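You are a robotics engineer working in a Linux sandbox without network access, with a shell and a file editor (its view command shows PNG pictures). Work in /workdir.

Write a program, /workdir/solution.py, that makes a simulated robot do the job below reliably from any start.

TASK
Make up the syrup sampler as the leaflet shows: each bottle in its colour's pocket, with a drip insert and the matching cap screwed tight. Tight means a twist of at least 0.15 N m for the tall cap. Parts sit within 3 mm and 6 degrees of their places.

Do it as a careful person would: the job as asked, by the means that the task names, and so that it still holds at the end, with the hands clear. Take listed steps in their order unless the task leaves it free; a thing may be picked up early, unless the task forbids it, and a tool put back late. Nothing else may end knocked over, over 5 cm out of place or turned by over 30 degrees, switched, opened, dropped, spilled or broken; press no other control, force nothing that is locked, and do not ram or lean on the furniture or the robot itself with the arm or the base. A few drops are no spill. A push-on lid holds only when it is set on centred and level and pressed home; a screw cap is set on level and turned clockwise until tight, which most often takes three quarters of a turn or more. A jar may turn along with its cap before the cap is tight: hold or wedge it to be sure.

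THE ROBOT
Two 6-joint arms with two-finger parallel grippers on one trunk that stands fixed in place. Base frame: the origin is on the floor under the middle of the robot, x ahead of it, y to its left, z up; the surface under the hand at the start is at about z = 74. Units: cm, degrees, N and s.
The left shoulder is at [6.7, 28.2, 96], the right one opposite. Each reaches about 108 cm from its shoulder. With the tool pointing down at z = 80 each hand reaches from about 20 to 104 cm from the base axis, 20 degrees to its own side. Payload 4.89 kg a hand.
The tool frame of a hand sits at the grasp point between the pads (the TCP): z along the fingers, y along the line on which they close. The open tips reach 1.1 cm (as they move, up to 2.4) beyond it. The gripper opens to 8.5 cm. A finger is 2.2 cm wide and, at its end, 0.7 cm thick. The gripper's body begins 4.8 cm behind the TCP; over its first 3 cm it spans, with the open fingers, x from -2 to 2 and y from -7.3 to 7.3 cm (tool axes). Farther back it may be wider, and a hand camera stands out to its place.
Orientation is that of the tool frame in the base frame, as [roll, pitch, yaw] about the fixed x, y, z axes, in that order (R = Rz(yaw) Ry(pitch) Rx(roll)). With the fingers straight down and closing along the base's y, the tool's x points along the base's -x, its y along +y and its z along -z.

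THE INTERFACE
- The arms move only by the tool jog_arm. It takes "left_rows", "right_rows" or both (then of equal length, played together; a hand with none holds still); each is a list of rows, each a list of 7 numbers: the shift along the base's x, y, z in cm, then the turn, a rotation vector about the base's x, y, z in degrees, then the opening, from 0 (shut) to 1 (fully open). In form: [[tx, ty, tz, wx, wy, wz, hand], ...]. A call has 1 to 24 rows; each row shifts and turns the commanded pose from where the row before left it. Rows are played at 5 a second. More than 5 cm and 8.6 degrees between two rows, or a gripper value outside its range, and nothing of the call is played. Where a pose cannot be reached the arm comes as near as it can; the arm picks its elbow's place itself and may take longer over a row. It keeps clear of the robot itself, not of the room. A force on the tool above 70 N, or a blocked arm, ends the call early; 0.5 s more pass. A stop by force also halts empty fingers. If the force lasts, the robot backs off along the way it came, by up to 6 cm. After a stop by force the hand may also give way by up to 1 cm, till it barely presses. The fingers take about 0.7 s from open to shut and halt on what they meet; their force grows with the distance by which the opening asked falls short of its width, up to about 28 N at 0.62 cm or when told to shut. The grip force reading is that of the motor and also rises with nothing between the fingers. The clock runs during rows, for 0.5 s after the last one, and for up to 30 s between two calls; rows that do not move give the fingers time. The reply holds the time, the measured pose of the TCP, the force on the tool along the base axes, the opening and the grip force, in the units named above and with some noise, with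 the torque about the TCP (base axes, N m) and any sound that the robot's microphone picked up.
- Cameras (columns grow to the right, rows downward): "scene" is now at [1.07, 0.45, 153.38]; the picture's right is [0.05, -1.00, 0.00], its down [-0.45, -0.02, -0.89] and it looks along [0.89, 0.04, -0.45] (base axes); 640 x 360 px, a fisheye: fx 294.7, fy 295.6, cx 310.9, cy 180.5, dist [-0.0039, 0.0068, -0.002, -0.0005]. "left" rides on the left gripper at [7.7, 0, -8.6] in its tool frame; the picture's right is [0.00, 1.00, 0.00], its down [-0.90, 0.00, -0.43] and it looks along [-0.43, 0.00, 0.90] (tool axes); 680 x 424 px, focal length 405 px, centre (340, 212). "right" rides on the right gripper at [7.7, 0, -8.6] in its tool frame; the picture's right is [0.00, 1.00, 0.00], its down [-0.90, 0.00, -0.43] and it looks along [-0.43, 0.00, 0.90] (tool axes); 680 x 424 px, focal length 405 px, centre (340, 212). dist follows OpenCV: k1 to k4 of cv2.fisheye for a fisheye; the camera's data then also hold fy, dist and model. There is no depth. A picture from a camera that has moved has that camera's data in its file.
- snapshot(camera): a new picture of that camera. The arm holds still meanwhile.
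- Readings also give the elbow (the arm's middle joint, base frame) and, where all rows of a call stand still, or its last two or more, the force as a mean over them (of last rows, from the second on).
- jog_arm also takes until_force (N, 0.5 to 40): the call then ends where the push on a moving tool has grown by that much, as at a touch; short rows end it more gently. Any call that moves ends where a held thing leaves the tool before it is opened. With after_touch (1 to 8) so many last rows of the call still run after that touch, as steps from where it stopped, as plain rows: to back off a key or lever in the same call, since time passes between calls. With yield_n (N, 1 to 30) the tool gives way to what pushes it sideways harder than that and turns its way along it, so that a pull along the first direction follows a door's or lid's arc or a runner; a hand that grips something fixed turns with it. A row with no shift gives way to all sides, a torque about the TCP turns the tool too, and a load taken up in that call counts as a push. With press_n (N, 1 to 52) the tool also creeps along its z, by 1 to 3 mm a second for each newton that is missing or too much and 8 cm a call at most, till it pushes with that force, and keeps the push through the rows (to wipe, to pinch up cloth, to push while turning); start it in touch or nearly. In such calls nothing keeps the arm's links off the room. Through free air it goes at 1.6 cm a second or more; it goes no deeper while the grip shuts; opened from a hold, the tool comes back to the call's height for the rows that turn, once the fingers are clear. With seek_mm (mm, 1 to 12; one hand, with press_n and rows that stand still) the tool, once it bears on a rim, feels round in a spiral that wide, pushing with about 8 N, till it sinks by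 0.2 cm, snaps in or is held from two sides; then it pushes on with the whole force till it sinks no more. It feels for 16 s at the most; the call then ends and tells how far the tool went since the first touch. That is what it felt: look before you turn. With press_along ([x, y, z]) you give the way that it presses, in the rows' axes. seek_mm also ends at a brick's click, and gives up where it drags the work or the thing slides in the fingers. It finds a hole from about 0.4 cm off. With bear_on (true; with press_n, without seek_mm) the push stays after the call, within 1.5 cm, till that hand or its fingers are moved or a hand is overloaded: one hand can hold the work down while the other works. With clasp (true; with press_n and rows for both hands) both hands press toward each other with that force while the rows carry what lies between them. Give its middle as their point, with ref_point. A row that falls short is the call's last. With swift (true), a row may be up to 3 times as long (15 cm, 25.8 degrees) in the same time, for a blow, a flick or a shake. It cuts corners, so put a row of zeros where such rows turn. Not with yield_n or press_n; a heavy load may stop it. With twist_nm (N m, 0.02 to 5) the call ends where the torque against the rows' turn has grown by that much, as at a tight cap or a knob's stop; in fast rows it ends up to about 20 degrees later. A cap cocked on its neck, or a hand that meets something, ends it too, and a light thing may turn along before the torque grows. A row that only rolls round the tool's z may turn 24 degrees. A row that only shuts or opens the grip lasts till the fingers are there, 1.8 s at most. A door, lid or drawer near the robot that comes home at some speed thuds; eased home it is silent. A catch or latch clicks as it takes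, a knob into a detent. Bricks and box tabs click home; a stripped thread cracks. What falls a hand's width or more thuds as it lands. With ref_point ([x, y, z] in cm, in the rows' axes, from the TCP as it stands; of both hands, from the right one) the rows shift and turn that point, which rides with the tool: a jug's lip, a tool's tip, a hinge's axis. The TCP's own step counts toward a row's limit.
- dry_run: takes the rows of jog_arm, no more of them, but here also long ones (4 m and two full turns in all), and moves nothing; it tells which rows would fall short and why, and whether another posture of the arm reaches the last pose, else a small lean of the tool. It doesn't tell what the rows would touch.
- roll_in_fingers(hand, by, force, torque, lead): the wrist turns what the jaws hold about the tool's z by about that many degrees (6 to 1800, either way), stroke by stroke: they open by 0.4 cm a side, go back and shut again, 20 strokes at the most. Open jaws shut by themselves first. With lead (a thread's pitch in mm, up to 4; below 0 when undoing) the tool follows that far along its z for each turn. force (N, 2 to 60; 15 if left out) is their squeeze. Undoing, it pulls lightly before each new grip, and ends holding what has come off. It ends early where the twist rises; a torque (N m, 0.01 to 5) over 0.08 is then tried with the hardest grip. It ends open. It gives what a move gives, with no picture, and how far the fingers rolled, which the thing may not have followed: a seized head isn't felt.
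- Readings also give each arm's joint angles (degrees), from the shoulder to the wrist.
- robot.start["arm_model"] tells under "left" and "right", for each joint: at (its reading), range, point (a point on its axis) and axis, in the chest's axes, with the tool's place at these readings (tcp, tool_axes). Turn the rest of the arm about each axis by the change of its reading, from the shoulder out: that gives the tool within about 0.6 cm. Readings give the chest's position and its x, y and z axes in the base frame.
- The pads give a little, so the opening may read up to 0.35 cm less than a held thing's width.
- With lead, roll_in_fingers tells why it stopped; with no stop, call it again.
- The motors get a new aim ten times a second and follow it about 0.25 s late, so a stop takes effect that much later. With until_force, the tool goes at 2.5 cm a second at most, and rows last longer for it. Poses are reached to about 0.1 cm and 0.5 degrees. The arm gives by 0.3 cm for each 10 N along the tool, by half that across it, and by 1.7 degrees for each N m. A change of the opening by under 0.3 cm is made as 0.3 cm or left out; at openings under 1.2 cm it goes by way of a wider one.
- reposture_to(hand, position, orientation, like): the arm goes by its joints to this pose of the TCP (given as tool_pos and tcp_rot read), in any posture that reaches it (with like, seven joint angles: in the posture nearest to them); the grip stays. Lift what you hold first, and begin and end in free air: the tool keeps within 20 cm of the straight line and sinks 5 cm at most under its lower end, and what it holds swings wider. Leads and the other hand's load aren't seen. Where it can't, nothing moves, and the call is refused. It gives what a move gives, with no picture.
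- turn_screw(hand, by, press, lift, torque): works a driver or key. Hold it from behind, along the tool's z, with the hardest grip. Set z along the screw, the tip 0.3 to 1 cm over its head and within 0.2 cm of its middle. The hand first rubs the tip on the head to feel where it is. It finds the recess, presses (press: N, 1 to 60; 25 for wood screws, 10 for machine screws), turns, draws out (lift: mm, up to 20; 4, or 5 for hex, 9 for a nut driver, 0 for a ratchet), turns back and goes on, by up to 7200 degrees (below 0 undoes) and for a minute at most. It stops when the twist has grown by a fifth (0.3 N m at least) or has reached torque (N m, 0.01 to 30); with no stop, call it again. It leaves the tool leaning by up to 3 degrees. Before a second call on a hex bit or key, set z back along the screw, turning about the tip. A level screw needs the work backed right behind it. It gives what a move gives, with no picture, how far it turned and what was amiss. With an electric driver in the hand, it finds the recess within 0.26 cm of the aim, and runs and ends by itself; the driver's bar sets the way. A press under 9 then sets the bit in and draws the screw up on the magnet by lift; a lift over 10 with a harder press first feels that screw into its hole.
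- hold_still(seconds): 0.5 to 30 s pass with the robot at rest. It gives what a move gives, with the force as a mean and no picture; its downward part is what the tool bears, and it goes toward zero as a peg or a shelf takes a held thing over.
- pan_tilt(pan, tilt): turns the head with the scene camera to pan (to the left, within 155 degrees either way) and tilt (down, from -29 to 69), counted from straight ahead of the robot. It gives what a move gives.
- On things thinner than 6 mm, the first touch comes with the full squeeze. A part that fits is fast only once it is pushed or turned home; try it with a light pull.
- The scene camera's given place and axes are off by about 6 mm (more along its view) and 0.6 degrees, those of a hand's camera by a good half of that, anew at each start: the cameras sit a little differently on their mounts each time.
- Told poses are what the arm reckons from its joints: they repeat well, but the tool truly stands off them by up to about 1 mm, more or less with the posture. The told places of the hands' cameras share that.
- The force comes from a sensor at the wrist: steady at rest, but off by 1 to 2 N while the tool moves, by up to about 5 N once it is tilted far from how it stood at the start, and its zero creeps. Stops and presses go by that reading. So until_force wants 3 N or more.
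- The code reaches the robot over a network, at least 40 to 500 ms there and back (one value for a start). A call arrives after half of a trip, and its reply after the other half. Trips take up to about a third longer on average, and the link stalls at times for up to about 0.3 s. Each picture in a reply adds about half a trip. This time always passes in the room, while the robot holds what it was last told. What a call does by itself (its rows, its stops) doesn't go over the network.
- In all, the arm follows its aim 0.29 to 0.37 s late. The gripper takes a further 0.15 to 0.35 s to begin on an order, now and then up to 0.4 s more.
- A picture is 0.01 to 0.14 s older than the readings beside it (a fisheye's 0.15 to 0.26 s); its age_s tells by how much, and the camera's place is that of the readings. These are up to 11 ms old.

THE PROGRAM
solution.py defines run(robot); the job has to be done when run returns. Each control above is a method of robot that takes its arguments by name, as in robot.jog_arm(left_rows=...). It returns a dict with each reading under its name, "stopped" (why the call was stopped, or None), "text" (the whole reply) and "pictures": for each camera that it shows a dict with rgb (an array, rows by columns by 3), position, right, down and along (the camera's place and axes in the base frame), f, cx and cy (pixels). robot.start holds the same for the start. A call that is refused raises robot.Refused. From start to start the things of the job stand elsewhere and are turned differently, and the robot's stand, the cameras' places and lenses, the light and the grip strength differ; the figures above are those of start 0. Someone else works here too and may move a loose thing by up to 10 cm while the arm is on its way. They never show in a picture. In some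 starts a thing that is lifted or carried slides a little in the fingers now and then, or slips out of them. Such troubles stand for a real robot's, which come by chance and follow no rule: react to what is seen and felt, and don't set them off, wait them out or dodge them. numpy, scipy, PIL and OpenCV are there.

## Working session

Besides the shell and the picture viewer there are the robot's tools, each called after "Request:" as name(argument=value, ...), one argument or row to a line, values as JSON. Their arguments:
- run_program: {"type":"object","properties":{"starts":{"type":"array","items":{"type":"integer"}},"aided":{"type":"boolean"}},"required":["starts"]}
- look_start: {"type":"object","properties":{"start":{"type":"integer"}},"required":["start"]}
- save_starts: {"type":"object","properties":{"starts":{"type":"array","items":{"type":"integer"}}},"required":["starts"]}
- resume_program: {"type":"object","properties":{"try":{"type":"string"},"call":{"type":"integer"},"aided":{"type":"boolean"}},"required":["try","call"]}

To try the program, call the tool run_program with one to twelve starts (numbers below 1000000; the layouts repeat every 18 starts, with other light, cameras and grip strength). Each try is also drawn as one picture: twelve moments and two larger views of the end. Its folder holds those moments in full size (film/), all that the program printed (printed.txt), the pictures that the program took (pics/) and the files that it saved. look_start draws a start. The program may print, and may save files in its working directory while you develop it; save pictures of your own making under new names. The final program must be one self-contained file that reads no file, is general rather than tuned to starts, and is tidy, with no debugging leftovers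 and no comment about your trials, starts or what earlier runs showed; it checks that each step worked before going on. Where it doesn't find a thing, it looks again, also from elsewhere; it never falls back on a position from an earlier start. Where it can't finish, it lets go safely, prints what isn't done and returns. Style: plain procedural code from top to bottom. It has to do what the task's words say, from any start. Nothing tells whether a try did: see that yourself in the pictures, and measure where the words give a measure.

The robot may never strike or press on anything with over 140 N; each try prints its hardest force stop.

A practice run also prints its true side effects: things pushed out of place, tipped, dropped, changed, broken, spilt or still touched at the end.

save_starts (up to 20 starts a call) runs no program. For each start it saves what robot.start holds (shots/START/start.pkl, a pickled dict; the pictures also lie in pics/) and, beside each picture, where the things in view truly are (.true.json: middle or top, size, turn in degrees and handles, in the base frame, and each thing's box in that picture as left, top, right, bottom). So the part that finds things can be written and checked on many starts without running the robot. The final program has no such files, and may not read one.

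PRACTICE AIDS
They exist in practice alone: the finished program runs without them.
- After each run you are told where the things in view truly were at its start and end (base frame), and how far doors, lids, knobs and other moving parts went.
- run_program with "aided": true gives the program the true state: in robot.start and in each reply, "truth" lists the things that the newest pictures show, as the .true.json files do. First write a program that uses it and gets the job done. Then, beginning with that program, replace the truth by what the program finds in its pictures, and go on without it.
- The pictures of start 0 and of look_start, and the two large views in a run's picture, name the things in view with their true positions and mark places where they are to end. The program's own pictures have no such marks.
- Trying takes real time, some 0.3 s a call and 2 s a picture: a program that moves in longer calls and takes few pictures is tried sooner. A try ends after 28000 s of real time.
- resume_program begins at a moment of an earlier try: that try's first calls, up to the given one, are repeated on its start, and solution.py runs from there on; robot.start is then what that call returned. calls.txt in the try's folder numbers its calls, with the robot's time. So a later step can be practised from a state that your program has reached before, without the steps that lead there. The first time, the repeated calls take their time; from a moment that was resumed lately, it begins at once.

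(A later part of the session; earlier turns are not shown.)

View /workdir/tmp/a.png

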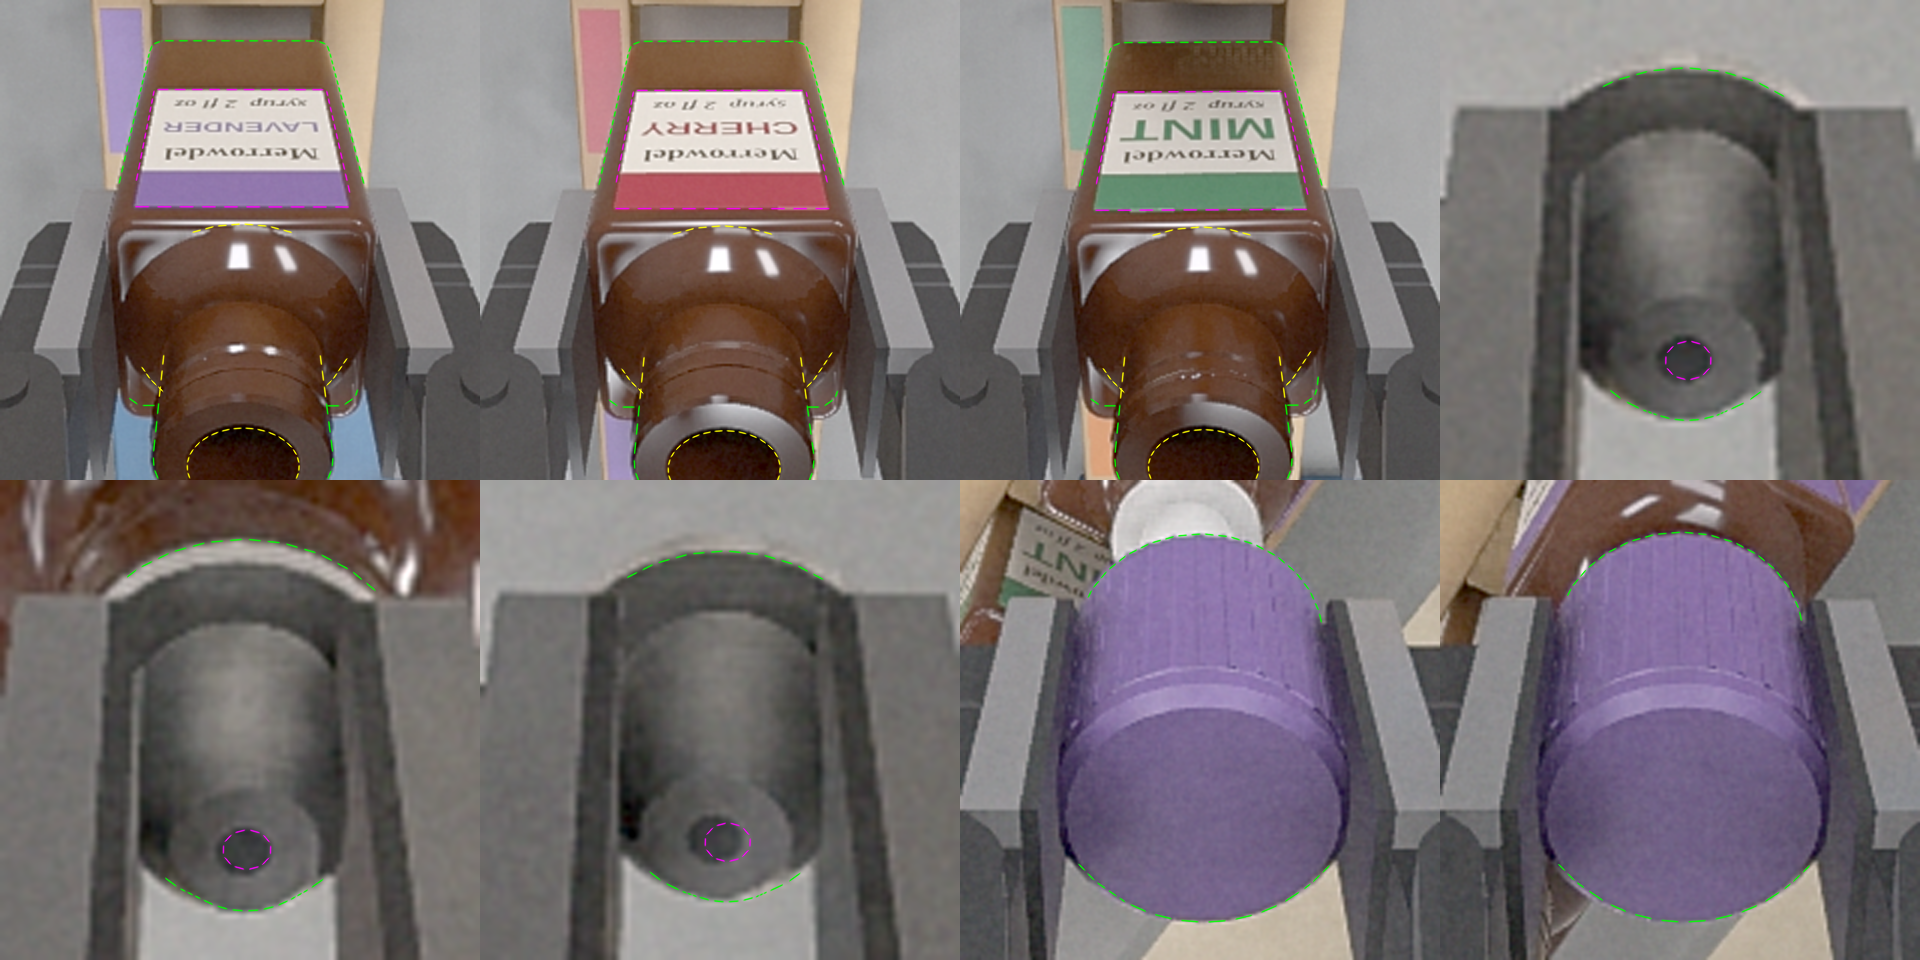

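```bash
cd /workdir && ls -la . src dev && cat src/00_head.py src/10_vision.py
```

```text
.:
total 48
drwxr-xr-x  9 agent agent 4096 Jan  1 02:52 .
drwxr-xr-x 22 root  root  4096 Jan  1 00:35 ..
drwxr-xr-x  2 agent agent 4096 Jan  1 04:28 dev
drwxr-xr-x  2 agent agent 4096 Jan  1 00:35 pics
drwxr-xr-x 24 agent agent 4096 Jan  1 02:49 runs
drwxr-xr-x 20 agent agent 4096 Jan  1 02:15 shots
-rw-r--r--  1 agent agent 6559 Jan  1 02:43 solution.py
drwxr-xr-x  2 agent agent 4096 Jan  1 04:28 src
drwxr-xr-x  3 agent agent 4096 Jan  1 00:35 start0
drwxr-xr-x  2 agent agent 4096 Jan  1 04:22 tmp

dev:
total 100
drwxr-xr-x 2 agent agent 4096 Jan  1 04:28 .
drwxr-xr-x 9 agent agent 4096 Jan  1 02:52 ..
-rw-r--r-- 1 agent agent 3840 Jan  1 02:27 base.py
-rw-r--r-- 1 agent agent 1521 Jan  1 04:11 c1.py
-rw-r--r-- 1 agent agent  484 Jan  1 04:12 c2.py
-rw-r--r-- 1 agent agent 1992 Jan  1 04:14 c3.py
-rw-r--r-- 1 agent agent  893 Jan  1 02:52 data.py
-rw-r--r-- 1 agent agent  597 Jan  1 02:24 k1.py
-rw-r--r-- 1 agent agent  669 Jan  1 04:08 l1.py
-rw-r--r-- 1 agent agent 2376 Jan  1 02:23 m1.py
-rw-r--r-- 1 agent agent 2610 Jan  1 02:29 m2.py
-rw-r--r-- 1 agent agent 1873 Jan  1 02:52 m3.py
-rw-r--r-- 1 agent agent  442 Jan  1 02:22 mont.py
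-rw-r--r-- 1 agent agent 2588 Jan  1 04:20 off.py
-rw-r--r-- 1 agent agent  887 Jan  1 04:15 t1.py
-rw-r--r-- 1 agent agent 1117 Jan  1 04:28 t10.py
-rw-r--r-- 1 agent agent  542 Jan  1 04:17 t2.py
-rw-r--r-- 1 agent agent 1757 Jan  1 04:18 t3.py
-rw-r--r-- 1 agent agent  690 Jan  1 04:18 t4.py
-rw-r--r-- 1 agent agent 1398 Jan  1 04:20 t5.py
-rw-r--r-- 1 agent agent 1516 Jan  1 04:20 t6.py
-rw-r--r-- 1 agent agent  852 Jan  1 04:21 t7.py
-rw-r--r-- 1 agent agent  627 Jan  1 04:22 t8.py
-rw-r--r-- 1 agent agent 1156 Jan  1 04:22 t9.py
-rw-r--r-- 1 agent agent  362 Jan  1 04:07 v1.py

src:
total 68
drwxr-xr-x 2 agent agent 4096 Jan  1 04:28 .
drwxr-xr-x 9 agent agent 4096 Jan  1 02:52 ..
-rw-r--r-- 1 agent agent 8413 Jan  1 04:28 00_head.py
-rw-r--r-- 1 agent agent 9087 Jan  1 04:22 10_vision.py
-rw-r--r-- 1 agent agent 9750 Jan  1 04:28 20_find.py
-rw-r--r-- 1 agent agent 8395 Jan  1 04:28 30_move.py
-rw-r--r-- 1 agent agent 8385 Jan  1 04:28 40_look.py
"""Make up the syrup sampler: bottles into the caddy, then drip inserts, then caps.

Lengths are in cm, angles in degrees. Every thing is a dict with a kind, a shape made of
convex solids, and a pose (p, R) of its foot; poses come from fitting the shape's edges to
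pictures of the hand cameras. The same shapes serve to keep the hands clear.
"""
from functools import lru_cache

import cv2
import numpy as np
from scipy import ndimage
from scipy.optimize import linear_sum_assignment
from scipy.spatial import ConvexHull
from scipy.spatial.transform import Rotation

UP = np.array([0.0, 0.0, 1.0])
TABLE = 74.0
SIDE = {'left': 1, 'right': -1}
HUES = {'vanilla': 46, 'cherry': 353, 'mint': 146, 'lavender': 261, 'ginger': 25}
POCKETS = np.array([[x, 0, 0.8] for x in (-11.2, -5.6, 0, 5.6, 11.2)])
CAMERA_AT = np.array([7.7, 0, -8.65])
CAMERA_AXES = np.array([[0, 1, 0], [-0.9028, 0, -0.43], [-0.43, 0, 0.9028]]).T

S = {}


class Setback(Exception):
    """A step didn't work out; the job goes on from a fresh look."""


# ---------------------------------------------------------------- geometry

def unit(v):
    return v / np.maximum(np.linalg.norm(v, axis=-1, keepdims=True), 1e-9)


def turn(axis, angle):
    return Rotation.from_rotvec(unit(np.array(axis, float)) * angle, degrees=True).as_matrix()


def angle_between(a, b):
    return np.degrees(np.arccos(np.clip(unit(a) @ unit(b), -1, 1)))


def wrap(angle, period=360):
    return (angle + period / 2) % period - period / 2


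def ramp(x, low, high):
    return np.clip((x - low) / (high - low), 0, 1)


def grid(xs, ys, zs):
    return np.stack(np.meshgrid(xs, ys, zs, indexing='ij'), -1).reshape(-1, 3).astype(float)


def lathe(*profile):
    """Corners of a round body from its (radius, height) pairs."""
    a = np.radians(np.arange(0, 360, 12))
    return np.vstack([np.c_[r * np.cos(a), r * np.sin(a), np.full(len(a), z)] for r, z in profile])


def oblong(x, y, z, half_x, half_y):
    return np.array([x, y, z]) + np.array([[1, 1, 0], [-1, 1, 0], [-1, -1, 0], [1, -1, 0]]) * [half_x, half_y, 0]


def edge_samples(a, b, pitch):
    count = int(np.ceil(np.linalg.norm(b - a) / pitch))
    return [(a + (b - a) * (i + 0.5) / count, (b - a) / count) for i in range(count)]


def make_shape(solids, marks=(), pitch=0.3):
    """Convex solids with samples of their edges, and of flat marks given as (outline, normal, sign).

    A sample holds its place, its run, the way out of the outline, the normals of the two faces
    beside it, and for a mark whether it looks more (1) or less (-1) like the thing than its rim.
    """
    hulls, samples = [ConvexHull(corners) for corners in solids], []
    planes = [np.unique(hull.equations.round(4), axis=0) for hull in hulls]
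    for corners, hull in zip(solids, hulls):
        for i, neighbours in enumerate(hull.neighbors):
            for k, j in enumerate(neighbours):
                n1, n2 = hull.equations[[i, j], :3]
                if j > i and n1 @ n2 < 0.9999:
                    out = unit(n1 + n2)
                    for at, run in edge_samples(*corners[np.delete(hull.simplices[i], k)], pitch):
                        if sum((faces @ [*at, 1]).max() < 0.01 for faces in planes) == 1:
                            samples.append([*at, *run, *out, *n1, *n2, 1, 0])
    for outline, normal, sign in marks:
        for a, b in zip(outline, np.roll(outline, -1, 0)):
            out = unit(np.cross(b - a, normal))
            out *= np.sign(out @ (a - outline.mean(0)))
            for at, run in edge_samples(a, b, pitch):
                samples.append([*at, *run, *out, *normal, *np.negative(normal), sign, 1])
    samples, corners = np.array(samples), np.vstack(solids)
    middle = (corners.min(0) + corners.max(0)) / 2
    shape = dict(zip(('at', 'run', 'out', 'n1', 'n2'), np.split(samples[:, :15], 5, 1)))
    return dict(shape, sign=samples[:, 15], mark=samples[:, 16] > 0, solids=solids, planes=planes,
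                corners=corners, middle=middle, radius=np.linalg.norm(corners - middle, axis=1).max())


def bottle_shape():
    body = np.vstack([grid([-x, x], [-y, y], [z, 6.2 - z]) for x, y, z in
                      ((1.8, 1.55, 0.25), (1.55, 1.8, 0.25), (1.73, 1.73, 0.25), (1.55, 1.55, 0),
                       (1.73, 1.55, 0.07), (1.55, 1.73, 0.07))])
    label = np.array([[1.8, -1.5, 2.4], [1.8, 1.5, 2.4], [1.8, 1.5, 5.95], [1.8, -1.5, 5.95]])
    marks = [(label @ turn(UP, a).T, turn(UP, a)[:, 0], -1) for a in range(0, 360, 90)]
    return make_shape([body, lathe((1.7, 6.2), (1.5, 6.55), (1.05, 6.9)), lathe((1.05, 6.9), (1.05, 8.52), (0.98, 8.6))],
                      marks + [(lathe((0.65, 8.6)), UP, 0)])


def caddy_shape():
    marks = [(oblong(x, 0, 3.4, 1.89, 1.89), UP, 0) for x in POCKETS[:, 0]]
    marks += [(oblong(x, -2.58, 3.4, 1.8, 0.45), UP, -1) for x in POCKETS[:, 0]]
    return make_shape([grid([-14.6, 14.6], [-3.2, 3.2], [0, 3.4])], marks, 0.6)


SHAPES = {
    'bottle': bottle_shape(),
    'caddy': caddy_shape(),
    'insert': make_shape([lathe((0.45, 0), (0.6, 0.3), (0.6, 0.9)), lathe((1.02, 0.9), (1.02, 1.1)),
                          lathe((0.62, 1.1), (0.6, 2.1), (0.4, 2.4))], [(lathe((0.13, 2.4))[::3], UP, -1)], 0.15),
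    'cap': make_shape([lathe((1.45, 0), (1.45, 2.9), (1.3, 3.1))], [(lathe((1.15, 0)), -UP, 0)]),
    'board': make_shape([grid([-16, 16], [-11, 11], [0, 0.8])], pitch=1.0),
    'ring': make_shape([lathe((1.1, 0), (1.1, 0.95))], [(lathe((0.68, 0.95)), UP, 0)]),
    'leaflet': make_shape([np.vstack([grid([-9.4, 9.4], [-21, 21], [0]), grid([0], [-21, 21], [26.5])])], pitch=1.5),
}

# How a part can rest: tilt of its axis, roll about that axis, and after what yaw it looks the same.
RESTS = {
    'bottle': [(0, 0, 90), (90, 0, 360), (90, 45, 360)],
    'insert': [(0, 0, 1), (62, 0, 360), (111, 0, 360), (180, 0, 1)],
    'cap': [(0, 0, 1), (90, 0, 360), (180, 0, 1)],
}
LEAST_MERIT = {'bottle': 0.42, 'insert': 0.5, 'cap': 0.52}
HELD_SUPPORT = {'bottle': (0.4, 0.6), 'insert': (0.2, 0.35), 'cap': (0.4, 0.6), 'caddy': (0.4, 0.6)}


def make_thing(kind, p, R, colour=None):
    return dict(kind=kind, shape=SHAPES[kind], p=np.array(p, float), R=np.array(R, float), colour=colour)


def rested(kind, spot, floor, yaw, tilt=0, roll=0, colour=None):
    """A thing that rests on a floor with its middle over a spot."""
    R = turn(UP, yaw) @ turn([0, 1, 0], tilt) @ turn(UP, roll)
    p = np.r_[spot[:2] - (R @ SHAPES[kind]['middle'])[:2], floor - (SHAPES[kind]['corners'] @ R[2]).min()]
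    return make_thing(kind, p, R, colour)


def placed(thing, points):
    return thing['p'] + np.asarray(points) @ thing['R'].T


def middle(thing):
    return placed(thing, thing['shape']['middle'])


def distance(thing, points):
    """How far points lie outside a thing; below zero inside it."""
    local = (points - thing['p']) @ thing['R']
    return np.min([(local @ planes[:, :3].T + planes[:, 3]).max(-1) for planes in thing['shape']['planes']], 0)


def ray_entry(thing, eye, points):
    """Where the rays from the eye (0) through the points (1) first enter a thing; inf if they miss."""
    start, rays = (eye - thing['p']) @ thing['R'], (points - eye) @ thing['R']
    first = np.full(len(points), np.inf)
    for planes in thing['shape']['planes']:
        rate = rays @ planes[:, :3].T + 1e-12
        t = -(planes[:, :3] @ start + planes[:, 3]) / rate
        enter, leave = np.where(rate < 0, t, 0).max(1), np.where(rate > 0, t, np.inf).min(1)
        first = np.where(enter < leave, np.minimum(first, enter), first)
    return first


def finger_reach(opening):
    """How far the fingertips stand beyond the TCP."""
    return np.sqrt(5.7 ** 2 - (opening / 2 - 0.52) ** 2) - 3.3 + 0.005 * opening


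def finger_solids(opening):
    """Pad, backing and linkage of both fingers, in the tool's axes."""
    y, tip = opening / 2, finger_reach(opening)
    knuckle = 5.9 + 0.165 * opening
    pad = np.vstack([grid([-0.85, 0.85], [y, y + 0.7], [tip]), grid([-1.1, 1.1], [y, y + 0.7], [tip - 0.25, tip - 3.75])])
    back = grid([-0.75, 0.75], [y + 0.7, y + 1.35], [tip - 0.7, tip - 3.75])
    link = np.vstack([grid([-0.9, 0.9], [y + 0.2, y + 1.5], [tip - 3.75]), grid([-1.4, 1.4], [y + 0.2, y + 3.1], [tip - 4.9]),
                      grid([-2, 2], [y], [tip - 5.2]), grid([-2, 2], [0.6, knuckle], [-8, -9.5])])
    return [solid * [1, side, 1] for solid in (pad, back, link) for side in (1, -1)]


# ---------------------------------------------------------------- pictures

def make_view(hand, picture, tool_p, tool_R, opening):
    """A picture with the tool's pose, and per kind and colour how much each pixel looks like it."""
    rgb = picture['rgb'].astype(np.float32)
    if hand not in S['white']:
        lit = rgb[rgb[..., 1] > 50]
        S['white'][hand] = np.median(lit / lit[:, 1:2], 0)
    rgb /= S['white'][hand]
    view = dict(hand=hand, rgb=rgb, p=tool_p, R=tool_R, f=picture['f'], centre=np.array([picture['cx'], picture['cy']]) - 0.5)
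    fingers = np.zeros(rgb.shape[:2], np.uint8)
    for solid in finger_solids(opening):
        solid[:, 2] = np.maximum(solid[:, 2], -7)
        outline = cv2.convexHull(project(view, tool_p + solid @ tool_R.T).astype(np.int32))
        cv2.fillConvexPoly(fingers, outline, 1)
    view['free'] = 1 - cv2.dilate(fingers, np.ones((2 * S['blur'][hand] + 1,) * 2)).astype(np.float32)
    hue, saturation, value = cv2.split(cv2.cvtColor(cv2.GaussianBlur(rgb, (0, 0), 0.8), cv2.COLOR_RGB2HSV))
    light = np.median(value[view['free'] > 0])

    def tinted(centre, width, least):
        return ramp(np.abs(wrap(hue - centre)), 2 * width, width) * ramp(saturation, least - 0.15, least)

    around = cv2.medianBlur(cv2.resize(np.clip(value, 0, 255).astype(np.uint8), None, fx=0.25, fy=0.25), 31)
    brighter = value / (cv2.resize(around, value.shape[::-1]) + 5.0)
    blue, brown = tinted(211, 8, 0.35), tinted(12, 8, 0.35) * ramp(value / light, 1.0, 0.7)
    on_board = cv2.morphologyEx(blue, cv2.MORPH_CLOSE, np.ones((61, 61)))
    view['maps'] = {
        'board': blue,
        'ring': np.zeros_like(value),
        'leaflet': np.log(value + 20) * 3,
        'caddy': tinted(33, 6, 0.35),
        'brown': brown,
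        'bottle': np.maximum(brown, ramp(brighter, 0.75, 0.55) * (1 - blue)),
        'insert': ramp(saturation, 0.3, 0.18) * np.maximum(ramp(brighter, 1.03, 1.25), on_board * ramp(brighter, 0.5, 0.7)),
        'vanilla': tinted(47, 6, 0.45), 'cherry': tinted(351, 8, 0.45), 'mint': tinted(148, 20, 0.3),
        'lavender': tinted(262, 15, 0.32), 'ginger': tinted(25, 4, 0.55) * ramp(value / light, 0.5, 0.7),
    }
    return view


def camera(view):
    """Place and axes of the camera that took a view."""
    at, axes = S['mount'][view['hand']]
    return view['p'] + view['R'] @ at, view['R'] @ axes


def project(view, points):
    eye, axes = camera(view)
    local = (points - eye) @ axes
    return local[..., :2] / np.maximum(local[..., 2:], 0.5) * view['f'] + view['centre']


def sample(image, pixels):
    """Values of an image at any array of pixel places; zero outside it."""
    flat = pixels.reshape(-1, 2).astype(np.float32)
    rows = np.resize(flat, (len(flat) // 1000 + 1, 1000, 2))
    values = cv2.remap(image, rows, None, cv2.INTER_LINEAR).reshape(-1, *image.shape[2:])
    return values[:len(flat)].reshape(*pixels.shape[:-1], *image.shape[2:])


def in_sight(view, points, others=()):
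    """Which points show in a view, hidden neither by the fingers nor by other things."""
    eye = camera(view)[0]
    seen = sample(view['free'], project(view, points)) > 0.99
    for other in others:
        offset = middle(other) - eye
        near = seen & (np.linalg.norm(np.cross(unit(points - eye), offset), axis=1) < other['shape']['radius'])
        if near.any():
            seen[near] = ray_entry(other, eye, points[near]) > 0.995
    return seen


def likeness(view, thing):
    return view['maps'][thing['colour'] if thing['kind'] == 'cap' else thing['kind']]


def outline(thing, view, others=()):
    """The thing's visible edge samples: places, pixels, outward image normals, signs and lengths."""
    shape, eye = thing['shape'], camera(view)[0]
    rays = shape['at'] - (eye - thing['p']) @ thing['R']
    facing = (shape['n1'] * rays).sum(1)
    keep = np.flatnonzero(np.where(shape['mark'], facing < -0.15 * np.linalg.norm(rays, axis=1),
                                   facing * (shape['n2'] * rays).sum(1) < 0))
    lifted = placed(thing, shape['at'][keep] + 0.02 * np.where(shape['mark'][keep, None], shape['n1'][keep], shape['out'][keep]))
    entry = ray_entry(thing, eye, lifted)
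    seen = (entry > 0.999) & in_sight(view, lifted, [o for o in others if o is not thing])
    keep, entry = keep[seen], entry[seen]
    at = placed(thing, shape['at'][keep])
    pixels = project(view, at)
    run = project(view, at + shape['run'][keep] @ thing['R'].T) - pixels
    normals = unit(run[:, ::-1] * [1, -1])
    outward = project(view, at + 0.02 * shape['out'][keep] @ thing['R'].T) - pixels
    normals *= np.sign((normals * outward).sum(1))[:, None]
    signs = shape['sign'][keep] * (shape['mark'][keep] | np.isinf(entry))
    return at, pixels, normals, signs, np.linalg.norm(run, axis=1)


def match_edges(thing, view, reach, others=()):
    """Seek each edge sample's edge in the picture; gives places, normals, misses (px), lengths and clearness."""
    at, pixels, normals, signs, lengths = outline(thing, view, others)
    span = max(2.5, reach * view['f'] / np.linalg.norm(middle(thing) - camera(view)[0]))
    steps = np.arange(-int(span) - 3, int(span) + 4.0)
    line = pixels[:, None] + steps[:, None] * normals[:, None]
    along = normals[:, None, ::-1] * [1, -1]
    colours = sum(sample(view['rgb'], line + k * along) for k in (-1, 0, 1)) / 3
    like = sample(likeness(view, thing), line)
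    slope = np.linalg.norm(colours[:, 3:-1] - colours[:, 1:-3], axis=2) / (colours[:, 2:-2].mean(2) + 60)
    expected = np.where(signs[:, None] == 0, 0.5, np.clip(signs[:, None] * (like[:, :-4] - like[:, 4:]), 0, 1))
    worth = np.sqrt(slope) * (0.3 + expected) * np.exp(-(steps[2:-2] / span) ** 2 / 2)
    peak = (slope[:, 1:-1] >= slope[:, :-2]) & (slope[:, 1:-1] >= slope[:, 2:])
    rows, best = np.arange(len(at)), 1 + np.argmax(worth[:, 1:-1] * peak, 1)
    before, here, after = (slope[rows, best + k] for k in (-1, 0, 1))
    miss = steps[2:-2][best] + np.clip((after - before) / (4 * here - 2 * before - 2 * after + 1e-6), -0.5, 0.5)
    clear = ramp(here, 0.03, 0.15) * np.minimum(0.5 + expected[rows, best], 1) * peak.any(1)
    return at, normals, miss, lengths, clear * (sample(view['free'], line[rows, best + 2]) > 0.99)


def fit(things, views, slack, others=(), reaches=(0.5, 0.3, 0.3, 0.15, 0.15, 0.08), axes=np.eye(3), calibrate=False):
    """Move things till their edges meet those in the views.

    slack is how far they may plausibly shift along, and turn about, the given axes. With calibrate
    the camera's seat on its hand is fitted as well.
    """
    scale = np.r_[1, 1, 1, np.radians([1, 1, 1])]
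    spread = np.concatenate([scale * slack] * len(things) + [scale * [0.5, 0.5, 0.5, 0.7, 0.7, 0.7]] * calibrate)
    moved = np.zeros(len(spread))
    for reach in reaches:
        slopes, misses, weights, spans = [], [], [], []
        for i, thing in enumerate(things):
            for view in views:
                at, normals, miss, lengths, clear = match_edges(thing, view, reach, others)
                eye, looks = camera(view)
                local = (at - eye) @ looks
                push = np.c_[normals, -(normals * local[:, :2]).sum(1) / local[:, 2]] @ looks.T * view['f'] / local[:, 2:]
                slope = np.zeros((len(at), len(spread)))
                slope[:, 6 * i:6 * i + 6] = np.c_[push @ axes, np.cross(at - middle(thing), push) @ axes]
                if calibrate:
                    slope[:, -6:] = -np.c_[push @ view['R'], np.cross(at - eye, push) @ view['R']]
                slopes.append(slope)
                misses.append(miss)
                weights.append(clear * np.minimum(lengths / 12, 1))
                spans.append(np.maximum(0.6, 0.25 * reach * view['f'] / local[:, 2]))
        slope, miss, weight, span = map(np.concatenate, (slopes, misses, weights, spans))
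        step = np.zeros(len(spread))
        for soft in (3, 1.5, 1):
            trust = weight / span ** 2 / (1 + ((miss - slope @ step) / (soft * span)) ** 2) ** 2
            step = np.linalg.solve(slope.T @ (slope * trust[:, None]) + np.diag(spread ** -2.0),
                                   slope.T @ (trust * miss) - moved / spread ** 2)
        moved += step
        for i, thing in enumerate(things):
            centre = middle(thing) + axes @ step[6 * i:6 * i + 3]
            thing['R'] = Rotation.from_rotvec(axes @ step[6 * i + 3:6 * i + 6]).as_matrix() @ thing['R']
            thing['p'] = centre - thing['R'] @ thing['shape']['middle']
        if calibrate:
            at, looks = S['mount'][views[0]['hand']]
            S['mount'][views[0]['hand']] = at + step[-6:-3], Rotation.from_rotvec(step[-3:]).as_matrix() @ looks


def support(thing, views, others=()):
    """The share of a thing's visible outline that lies on clear edges of the pictures."""
    met = total = 0.0
    for view in views:
        _, _, miss, lengths, clear = match_edges(thing, view, 0.05, others)
        met += (lengths * clear * ramp(np.abs(miss), 2.2, 0.8)).sum()
        total += lengths.sum()
    return met / (total + 15)
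```

```bash
cd /workdir && cat src/20_find.py
```

```text
# ---------------------------------------------------------------- finding things

def plan_view(views, name, centre, span, pitch, height, others=()):
    """A square of places at one height, how much they look like name, and in how many views they show."""
    steps = np.arange(-span, span + pitch / 2, pitch)
    points = grid(centre[0] + steps, centre[1] + steps, [height])
    total = count = 0
    for view in views:
        seen = in_sight(view, points, others)
        total, count = total + seen * sample(view['maps'][name], project(view, points)), count + seen
    size = len(steps), len(steps)
    return points.reshape(*size, 3), (total / np.maximum(count, 1)).reshape(size), count.reshape(size)


def find_flat(kind, views, centre, span):
    """The board or the caddy: the oblong of its size that best covers its colour, then fitted."""
    half = SHAPES[kind]['corners'].max(0)
    points, heat, count = plan_view(views, kind, centre, span + half[0], 0.5, TABLE + half[2])
    signed = ((heat - 0.3) * (count > 0)).astype(np.float32)
    allowed = np.abs(points[..., :2] - centre[:2]).max(-1) <= span
    steps = np.arange(-20, 20.1, 0.5)
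    trials = []
    for yaw in range(0, 180, 3):
        inside = (np.abs(grid(steps, steps, [0]) @ turn(UP, yaw)) <= half).all(1).reshape(len(steps), -1)
        cover = cv2.filter2D(signed, -1, (inside / inside.sum()).astype(np.float32), borderType=cv2.BORDER_CONSTANT) * allowed
        trials.append((cover.max(), yaw, points.reshape(-1, 3)[cover.argmax()]))
    cover, yaw, spot = max(trials, key=lambda trial: trial[0])
    if cover < 0.15:
        return None
    things = [rested(kind, spot + shift * turn(UP, yaw)[:, 0], TABLE, yaw + flip) for flip in (0, 180) for shift in (-2, 0, 2)]
    for thing in things:
        fit([thing], views, [3, 3, 1e-3, 1e-3, 1e-3, 8], reaches=(1.5, 1.5, 1, 0.6, 0.3, 0.15))
    return max(things, key=lambda thing: support(thing, views))


def find_rings(board, views, others):
    """The row of insert holders along one side of a board, if it has one."""
    rows = [[make_thing('ring', placed(board, [x, y, 0.8]), board['R']) for x in (-11, -5.5, 0, 5.5, 11)] for y in (-5.5, 5.5)]
    return [ring for row in rows if np.median([support(ring, views, others) for ring in row]) > 0.3 for ring in row]


def contrast(thing, views, shifts, depth, others=()):
    """For each shift of a thing: how much more it looks like itself just inside its outline than outside."""
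    total, length = np.zeros(len(shifts)), 10.0
    for view in views:
        at, _, normals, signs, lengths = outline(thing, view, others)
        weights = signs * lengths
        pixels = project(view, at + shifts[:, None])
        across = normals * depth * view['f'] / np.linalg.norm(middle(thing) - camera(view)[0])
        like = likeness(view, thing)
        step = np.clip(sample(like, pixels - across) - sample(like, pixels + across), -1, 1)
        total += (step * sample(view['free'], pixels)) @ weights
        length += np.abs(weights).sum()
    return total / length


def find_leaflet(views, centre):
    """The standing leaflet behind the work place, by the bright outline of its front."""
    best = rested('leaflet', centre, TABLE, 0)
    for span, pitch, yaws in ((20, 1.25, range(-24, 25, 4)), (2, 0.5, range(-3, 4))):
        steps = np.arange(-span, span + 0.1, pitch)
        shifts, trials = grid(steps, steps, [0]), []
        for yaw in yaws:
            thing = make_thing('leaflet', best['p'], turn(UP, yaw) @ best['R'])
            scores = contrast(thing, views, shifts, 0.8 * pitch)
            trials.append((scores.max(), dict(thing, p=thing['p'] + shifts[scores.argmax()])))
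        best = max(trials, key=lambda trial: trial[0])[1]
    fit([best], views, [1, 1, 1e-3, 1e-3, 1e-3, 2])
    return best if support(best, views) > 0.3 else None


def floors(spot, others):
    """The heights on which a part at this spot may rest."""
    heights = {TABLE}
    for other in others:
        if other['kind'] in ('board', 'caddy'):
            half = other['shape']['corners'].max(0)
            outside = (np.abs((spot - other['p']) @ other['R'])[:2] - half[:2]).max()
            if outside < 1.5:
                heights.add(TABLE + half[2])
            if outside < -2:
                heights.discard(TABLE)
    return heights


def right_way_round(cap, views, others):
    """Above zero if a cap's groove and its dark opening show at the ends where its pose has them."""
    evidence, heights = 0.0, np.arange(0.1, 3.01, 0.025)
    for view in views:
        eye = camera(view)[0]
        side = lathe((1.42, 0))
        facing = unit(side @ cap['R'].T) @ unit(eye - middle(cap))
        side = side[(facing > max(0.2, 0.6 * facing.max())) & in_sight(view, placed(cap, side + 1.55 * UP), others)]
        if len(side):
            profile = sample(view['rgb'], project(view, placed(cap, side + heights[:, None, None] * UP))).sum(2).mean(1)
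            dip = (np.minimum(profile[:-8], profile[8:]) - profile[4:-4]) / (profile.mean() + 1)
            evidence += dip[-18:].max() - dip[:18].max()
        for height, sign in ((0, 1), (3.1, -1)):
            inner, rim = (placed(cap, lathe((radius, height))) for radius in (0.6, 1.27))
            facing = -sign * unit(eye - rim.mean(0)) @ cap['R'][:, 2]
            if facing > 0.1 and in_sight(view, inner, others).mean() > 0.7:
                inner, rim = (np.median(sample(view['rgb'], project(view, points)).sum(1)) for points in (inner, rim))
                evidence += sign * facing * np.clip(0.82 - inner / (rim + 1), -0.2, 0.3)
    return evidence


def merit(thing, views, others):
    """How well a pose explains the views: about 0.8 for a clear part, near 0 for none."""
    return (support(thing, views, others) + contrast(thing, views, np.zeros((1, 3)), 0.15, others)[0]) / 2


def best_pose(kind, colour, spot, views, others):
    """The resting pose near a spot that explains the views best."""
    span, pitch = {'bottle': (3, 0.5), 'cap': (1.2, 0.3), 'insert': (0.9, 0.18)}[kind]
    steps = np.arange(-span, span + 0.01, pitch)
    shifts = grid(steps, steps, [0])
    hiding = [other for other in others if other['kind'] != 'board']
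    trials = []
    for tilt, roll, period in RESTS[kind]:
        for floor in floors(spot, others):
            for yaw in range(0, period, 15):
                thing = rested(kind, spot, floor, yaw, tilt, roll, colour)
                scores = contrast(thing, views, shifts, pitch, hiding)
                trials.append((scores.max(), dict(thing, p=thing['p'] + shifts[scores.argmax()])))
    trials.sort(key=lambda trial: -trial[0])
    if trials[0][0] < 0.15:
        return None
    chosen = []
    for score, thing in trials:
        if score > 0.7 * trials[0][0] and len(chosen) < 6 and all(
                angle_between(thing['R'][:, 2], other['R'][:, 2]) > 35 or abs(middle(thing)[2] - middle(other)[2]) > 0.3 for other in chosen):
            chosen.append(thing)
    for thing in chosen:
        fit([thing], views, [1, 1, 0.1, 2, 2, 20], hiding)
        thing['merit'] = merit(thing, views, hiding)
    best = max(chosen, key=lambda thing: thing['merit'])
    leaning = dict(best)
    fit([leaning], views, [1, 1, 0.5, 20, 20, 20], hiding, reaches=(0.8, 0.8, 0.8, 0.5, 0.5, 0.3, 0.15, 0.08))
    leaning['merit'] = merit(leaning, views, hiding)
    if leaning['merit'] > best['merit'] + 0.1:
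        best = leaning
    if kind == 'cap' and right_way_round(best, views, hiding) < 0:
        best.update(p=placed(best, [0, 0, 3.1]), R=best['R'] * [1, -1, -1])
        fit([best], views, [1, 1, 0.1, 2, 2, 20], hiding, reaches=(0.15, 0.08))
    return best


def hue_of(points, views, others):
    """The most colourful hue that the views show at some points, or None."""
    colours = np.vstack([sample(view['rgb'], project(view, points[in_sight(view, points, others)])) for view in views])
    if len(colours) < 4:
        return None
    hsv = cv2.cvtColor(colours[None], cv2.COLOR_RGB2HSV)[0]
    hues = hsv[hsv[:, 1] * hsv[:, 2] >= np.median(hsv[:, 1] * hsv[:, 2]), 0]
    return hues[np.abs(wrap(hues[:, None] - hues)).sum(1).argmin()]


def label_colour(bottle, views, others):
    band = grid([1.85], np.linspace(-1.1, 1.1, 9), [5.3, 5.5, 5.7])
    hue = hue_of(placed(bottle, np.vstack([band @ turn(UP, a).T for a in range(0, 360, 90)])), views, [*others, bottle])
    return None if hue is None else min(HUES, key=lambda colour: abs(wrap(hue - HUES[colour])))


def find_parts(views, centre, span, others):
    """Bottles, caps and inserts around a centre that the other things don't account for."""
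    found = []
    for kind, colour in [('bottle', None)] + [('cap', colour) for colour in HUES] + [('insert', None)]:
        name, height, blur = {'bottle': ('bottle', 2.8, 1.2), 'cap': (colour, 1.8, 0.7), 'insert': ('insert', 1.5, 0.45)}[kind]
        hiding = [other for other in others + found if other['kind'] != 'board']
        points, heat, count = plan_view(views, name, centre, span, 0.3, TABLE + height, hiding)
        heat = ndimage.gaussian_filter(heat * (count >= min(2, len(views))), blur / 0.3)
        peaks = (heat == ndimage.maximum_filter(heat, 7)) & (heat > 0.3)
        for spot in points[peaks][np.argsort(-heat[peaks])][:10]:
            if any(distance(other, spot) < 0.2 for other in others + found):
                continue
            thing = best_pose(kind, colour, spot, views, others + found)
            if thing and thing['merit'] > LEAST_MERIT[kind] and all(distance(other, middle(thing)) > 0.3 for other in hiding + found):
                if kind == 'bottle':
                    thing['colour'] = label_colour(thing, views, hiding)
                found.append(thing)
    return found
```

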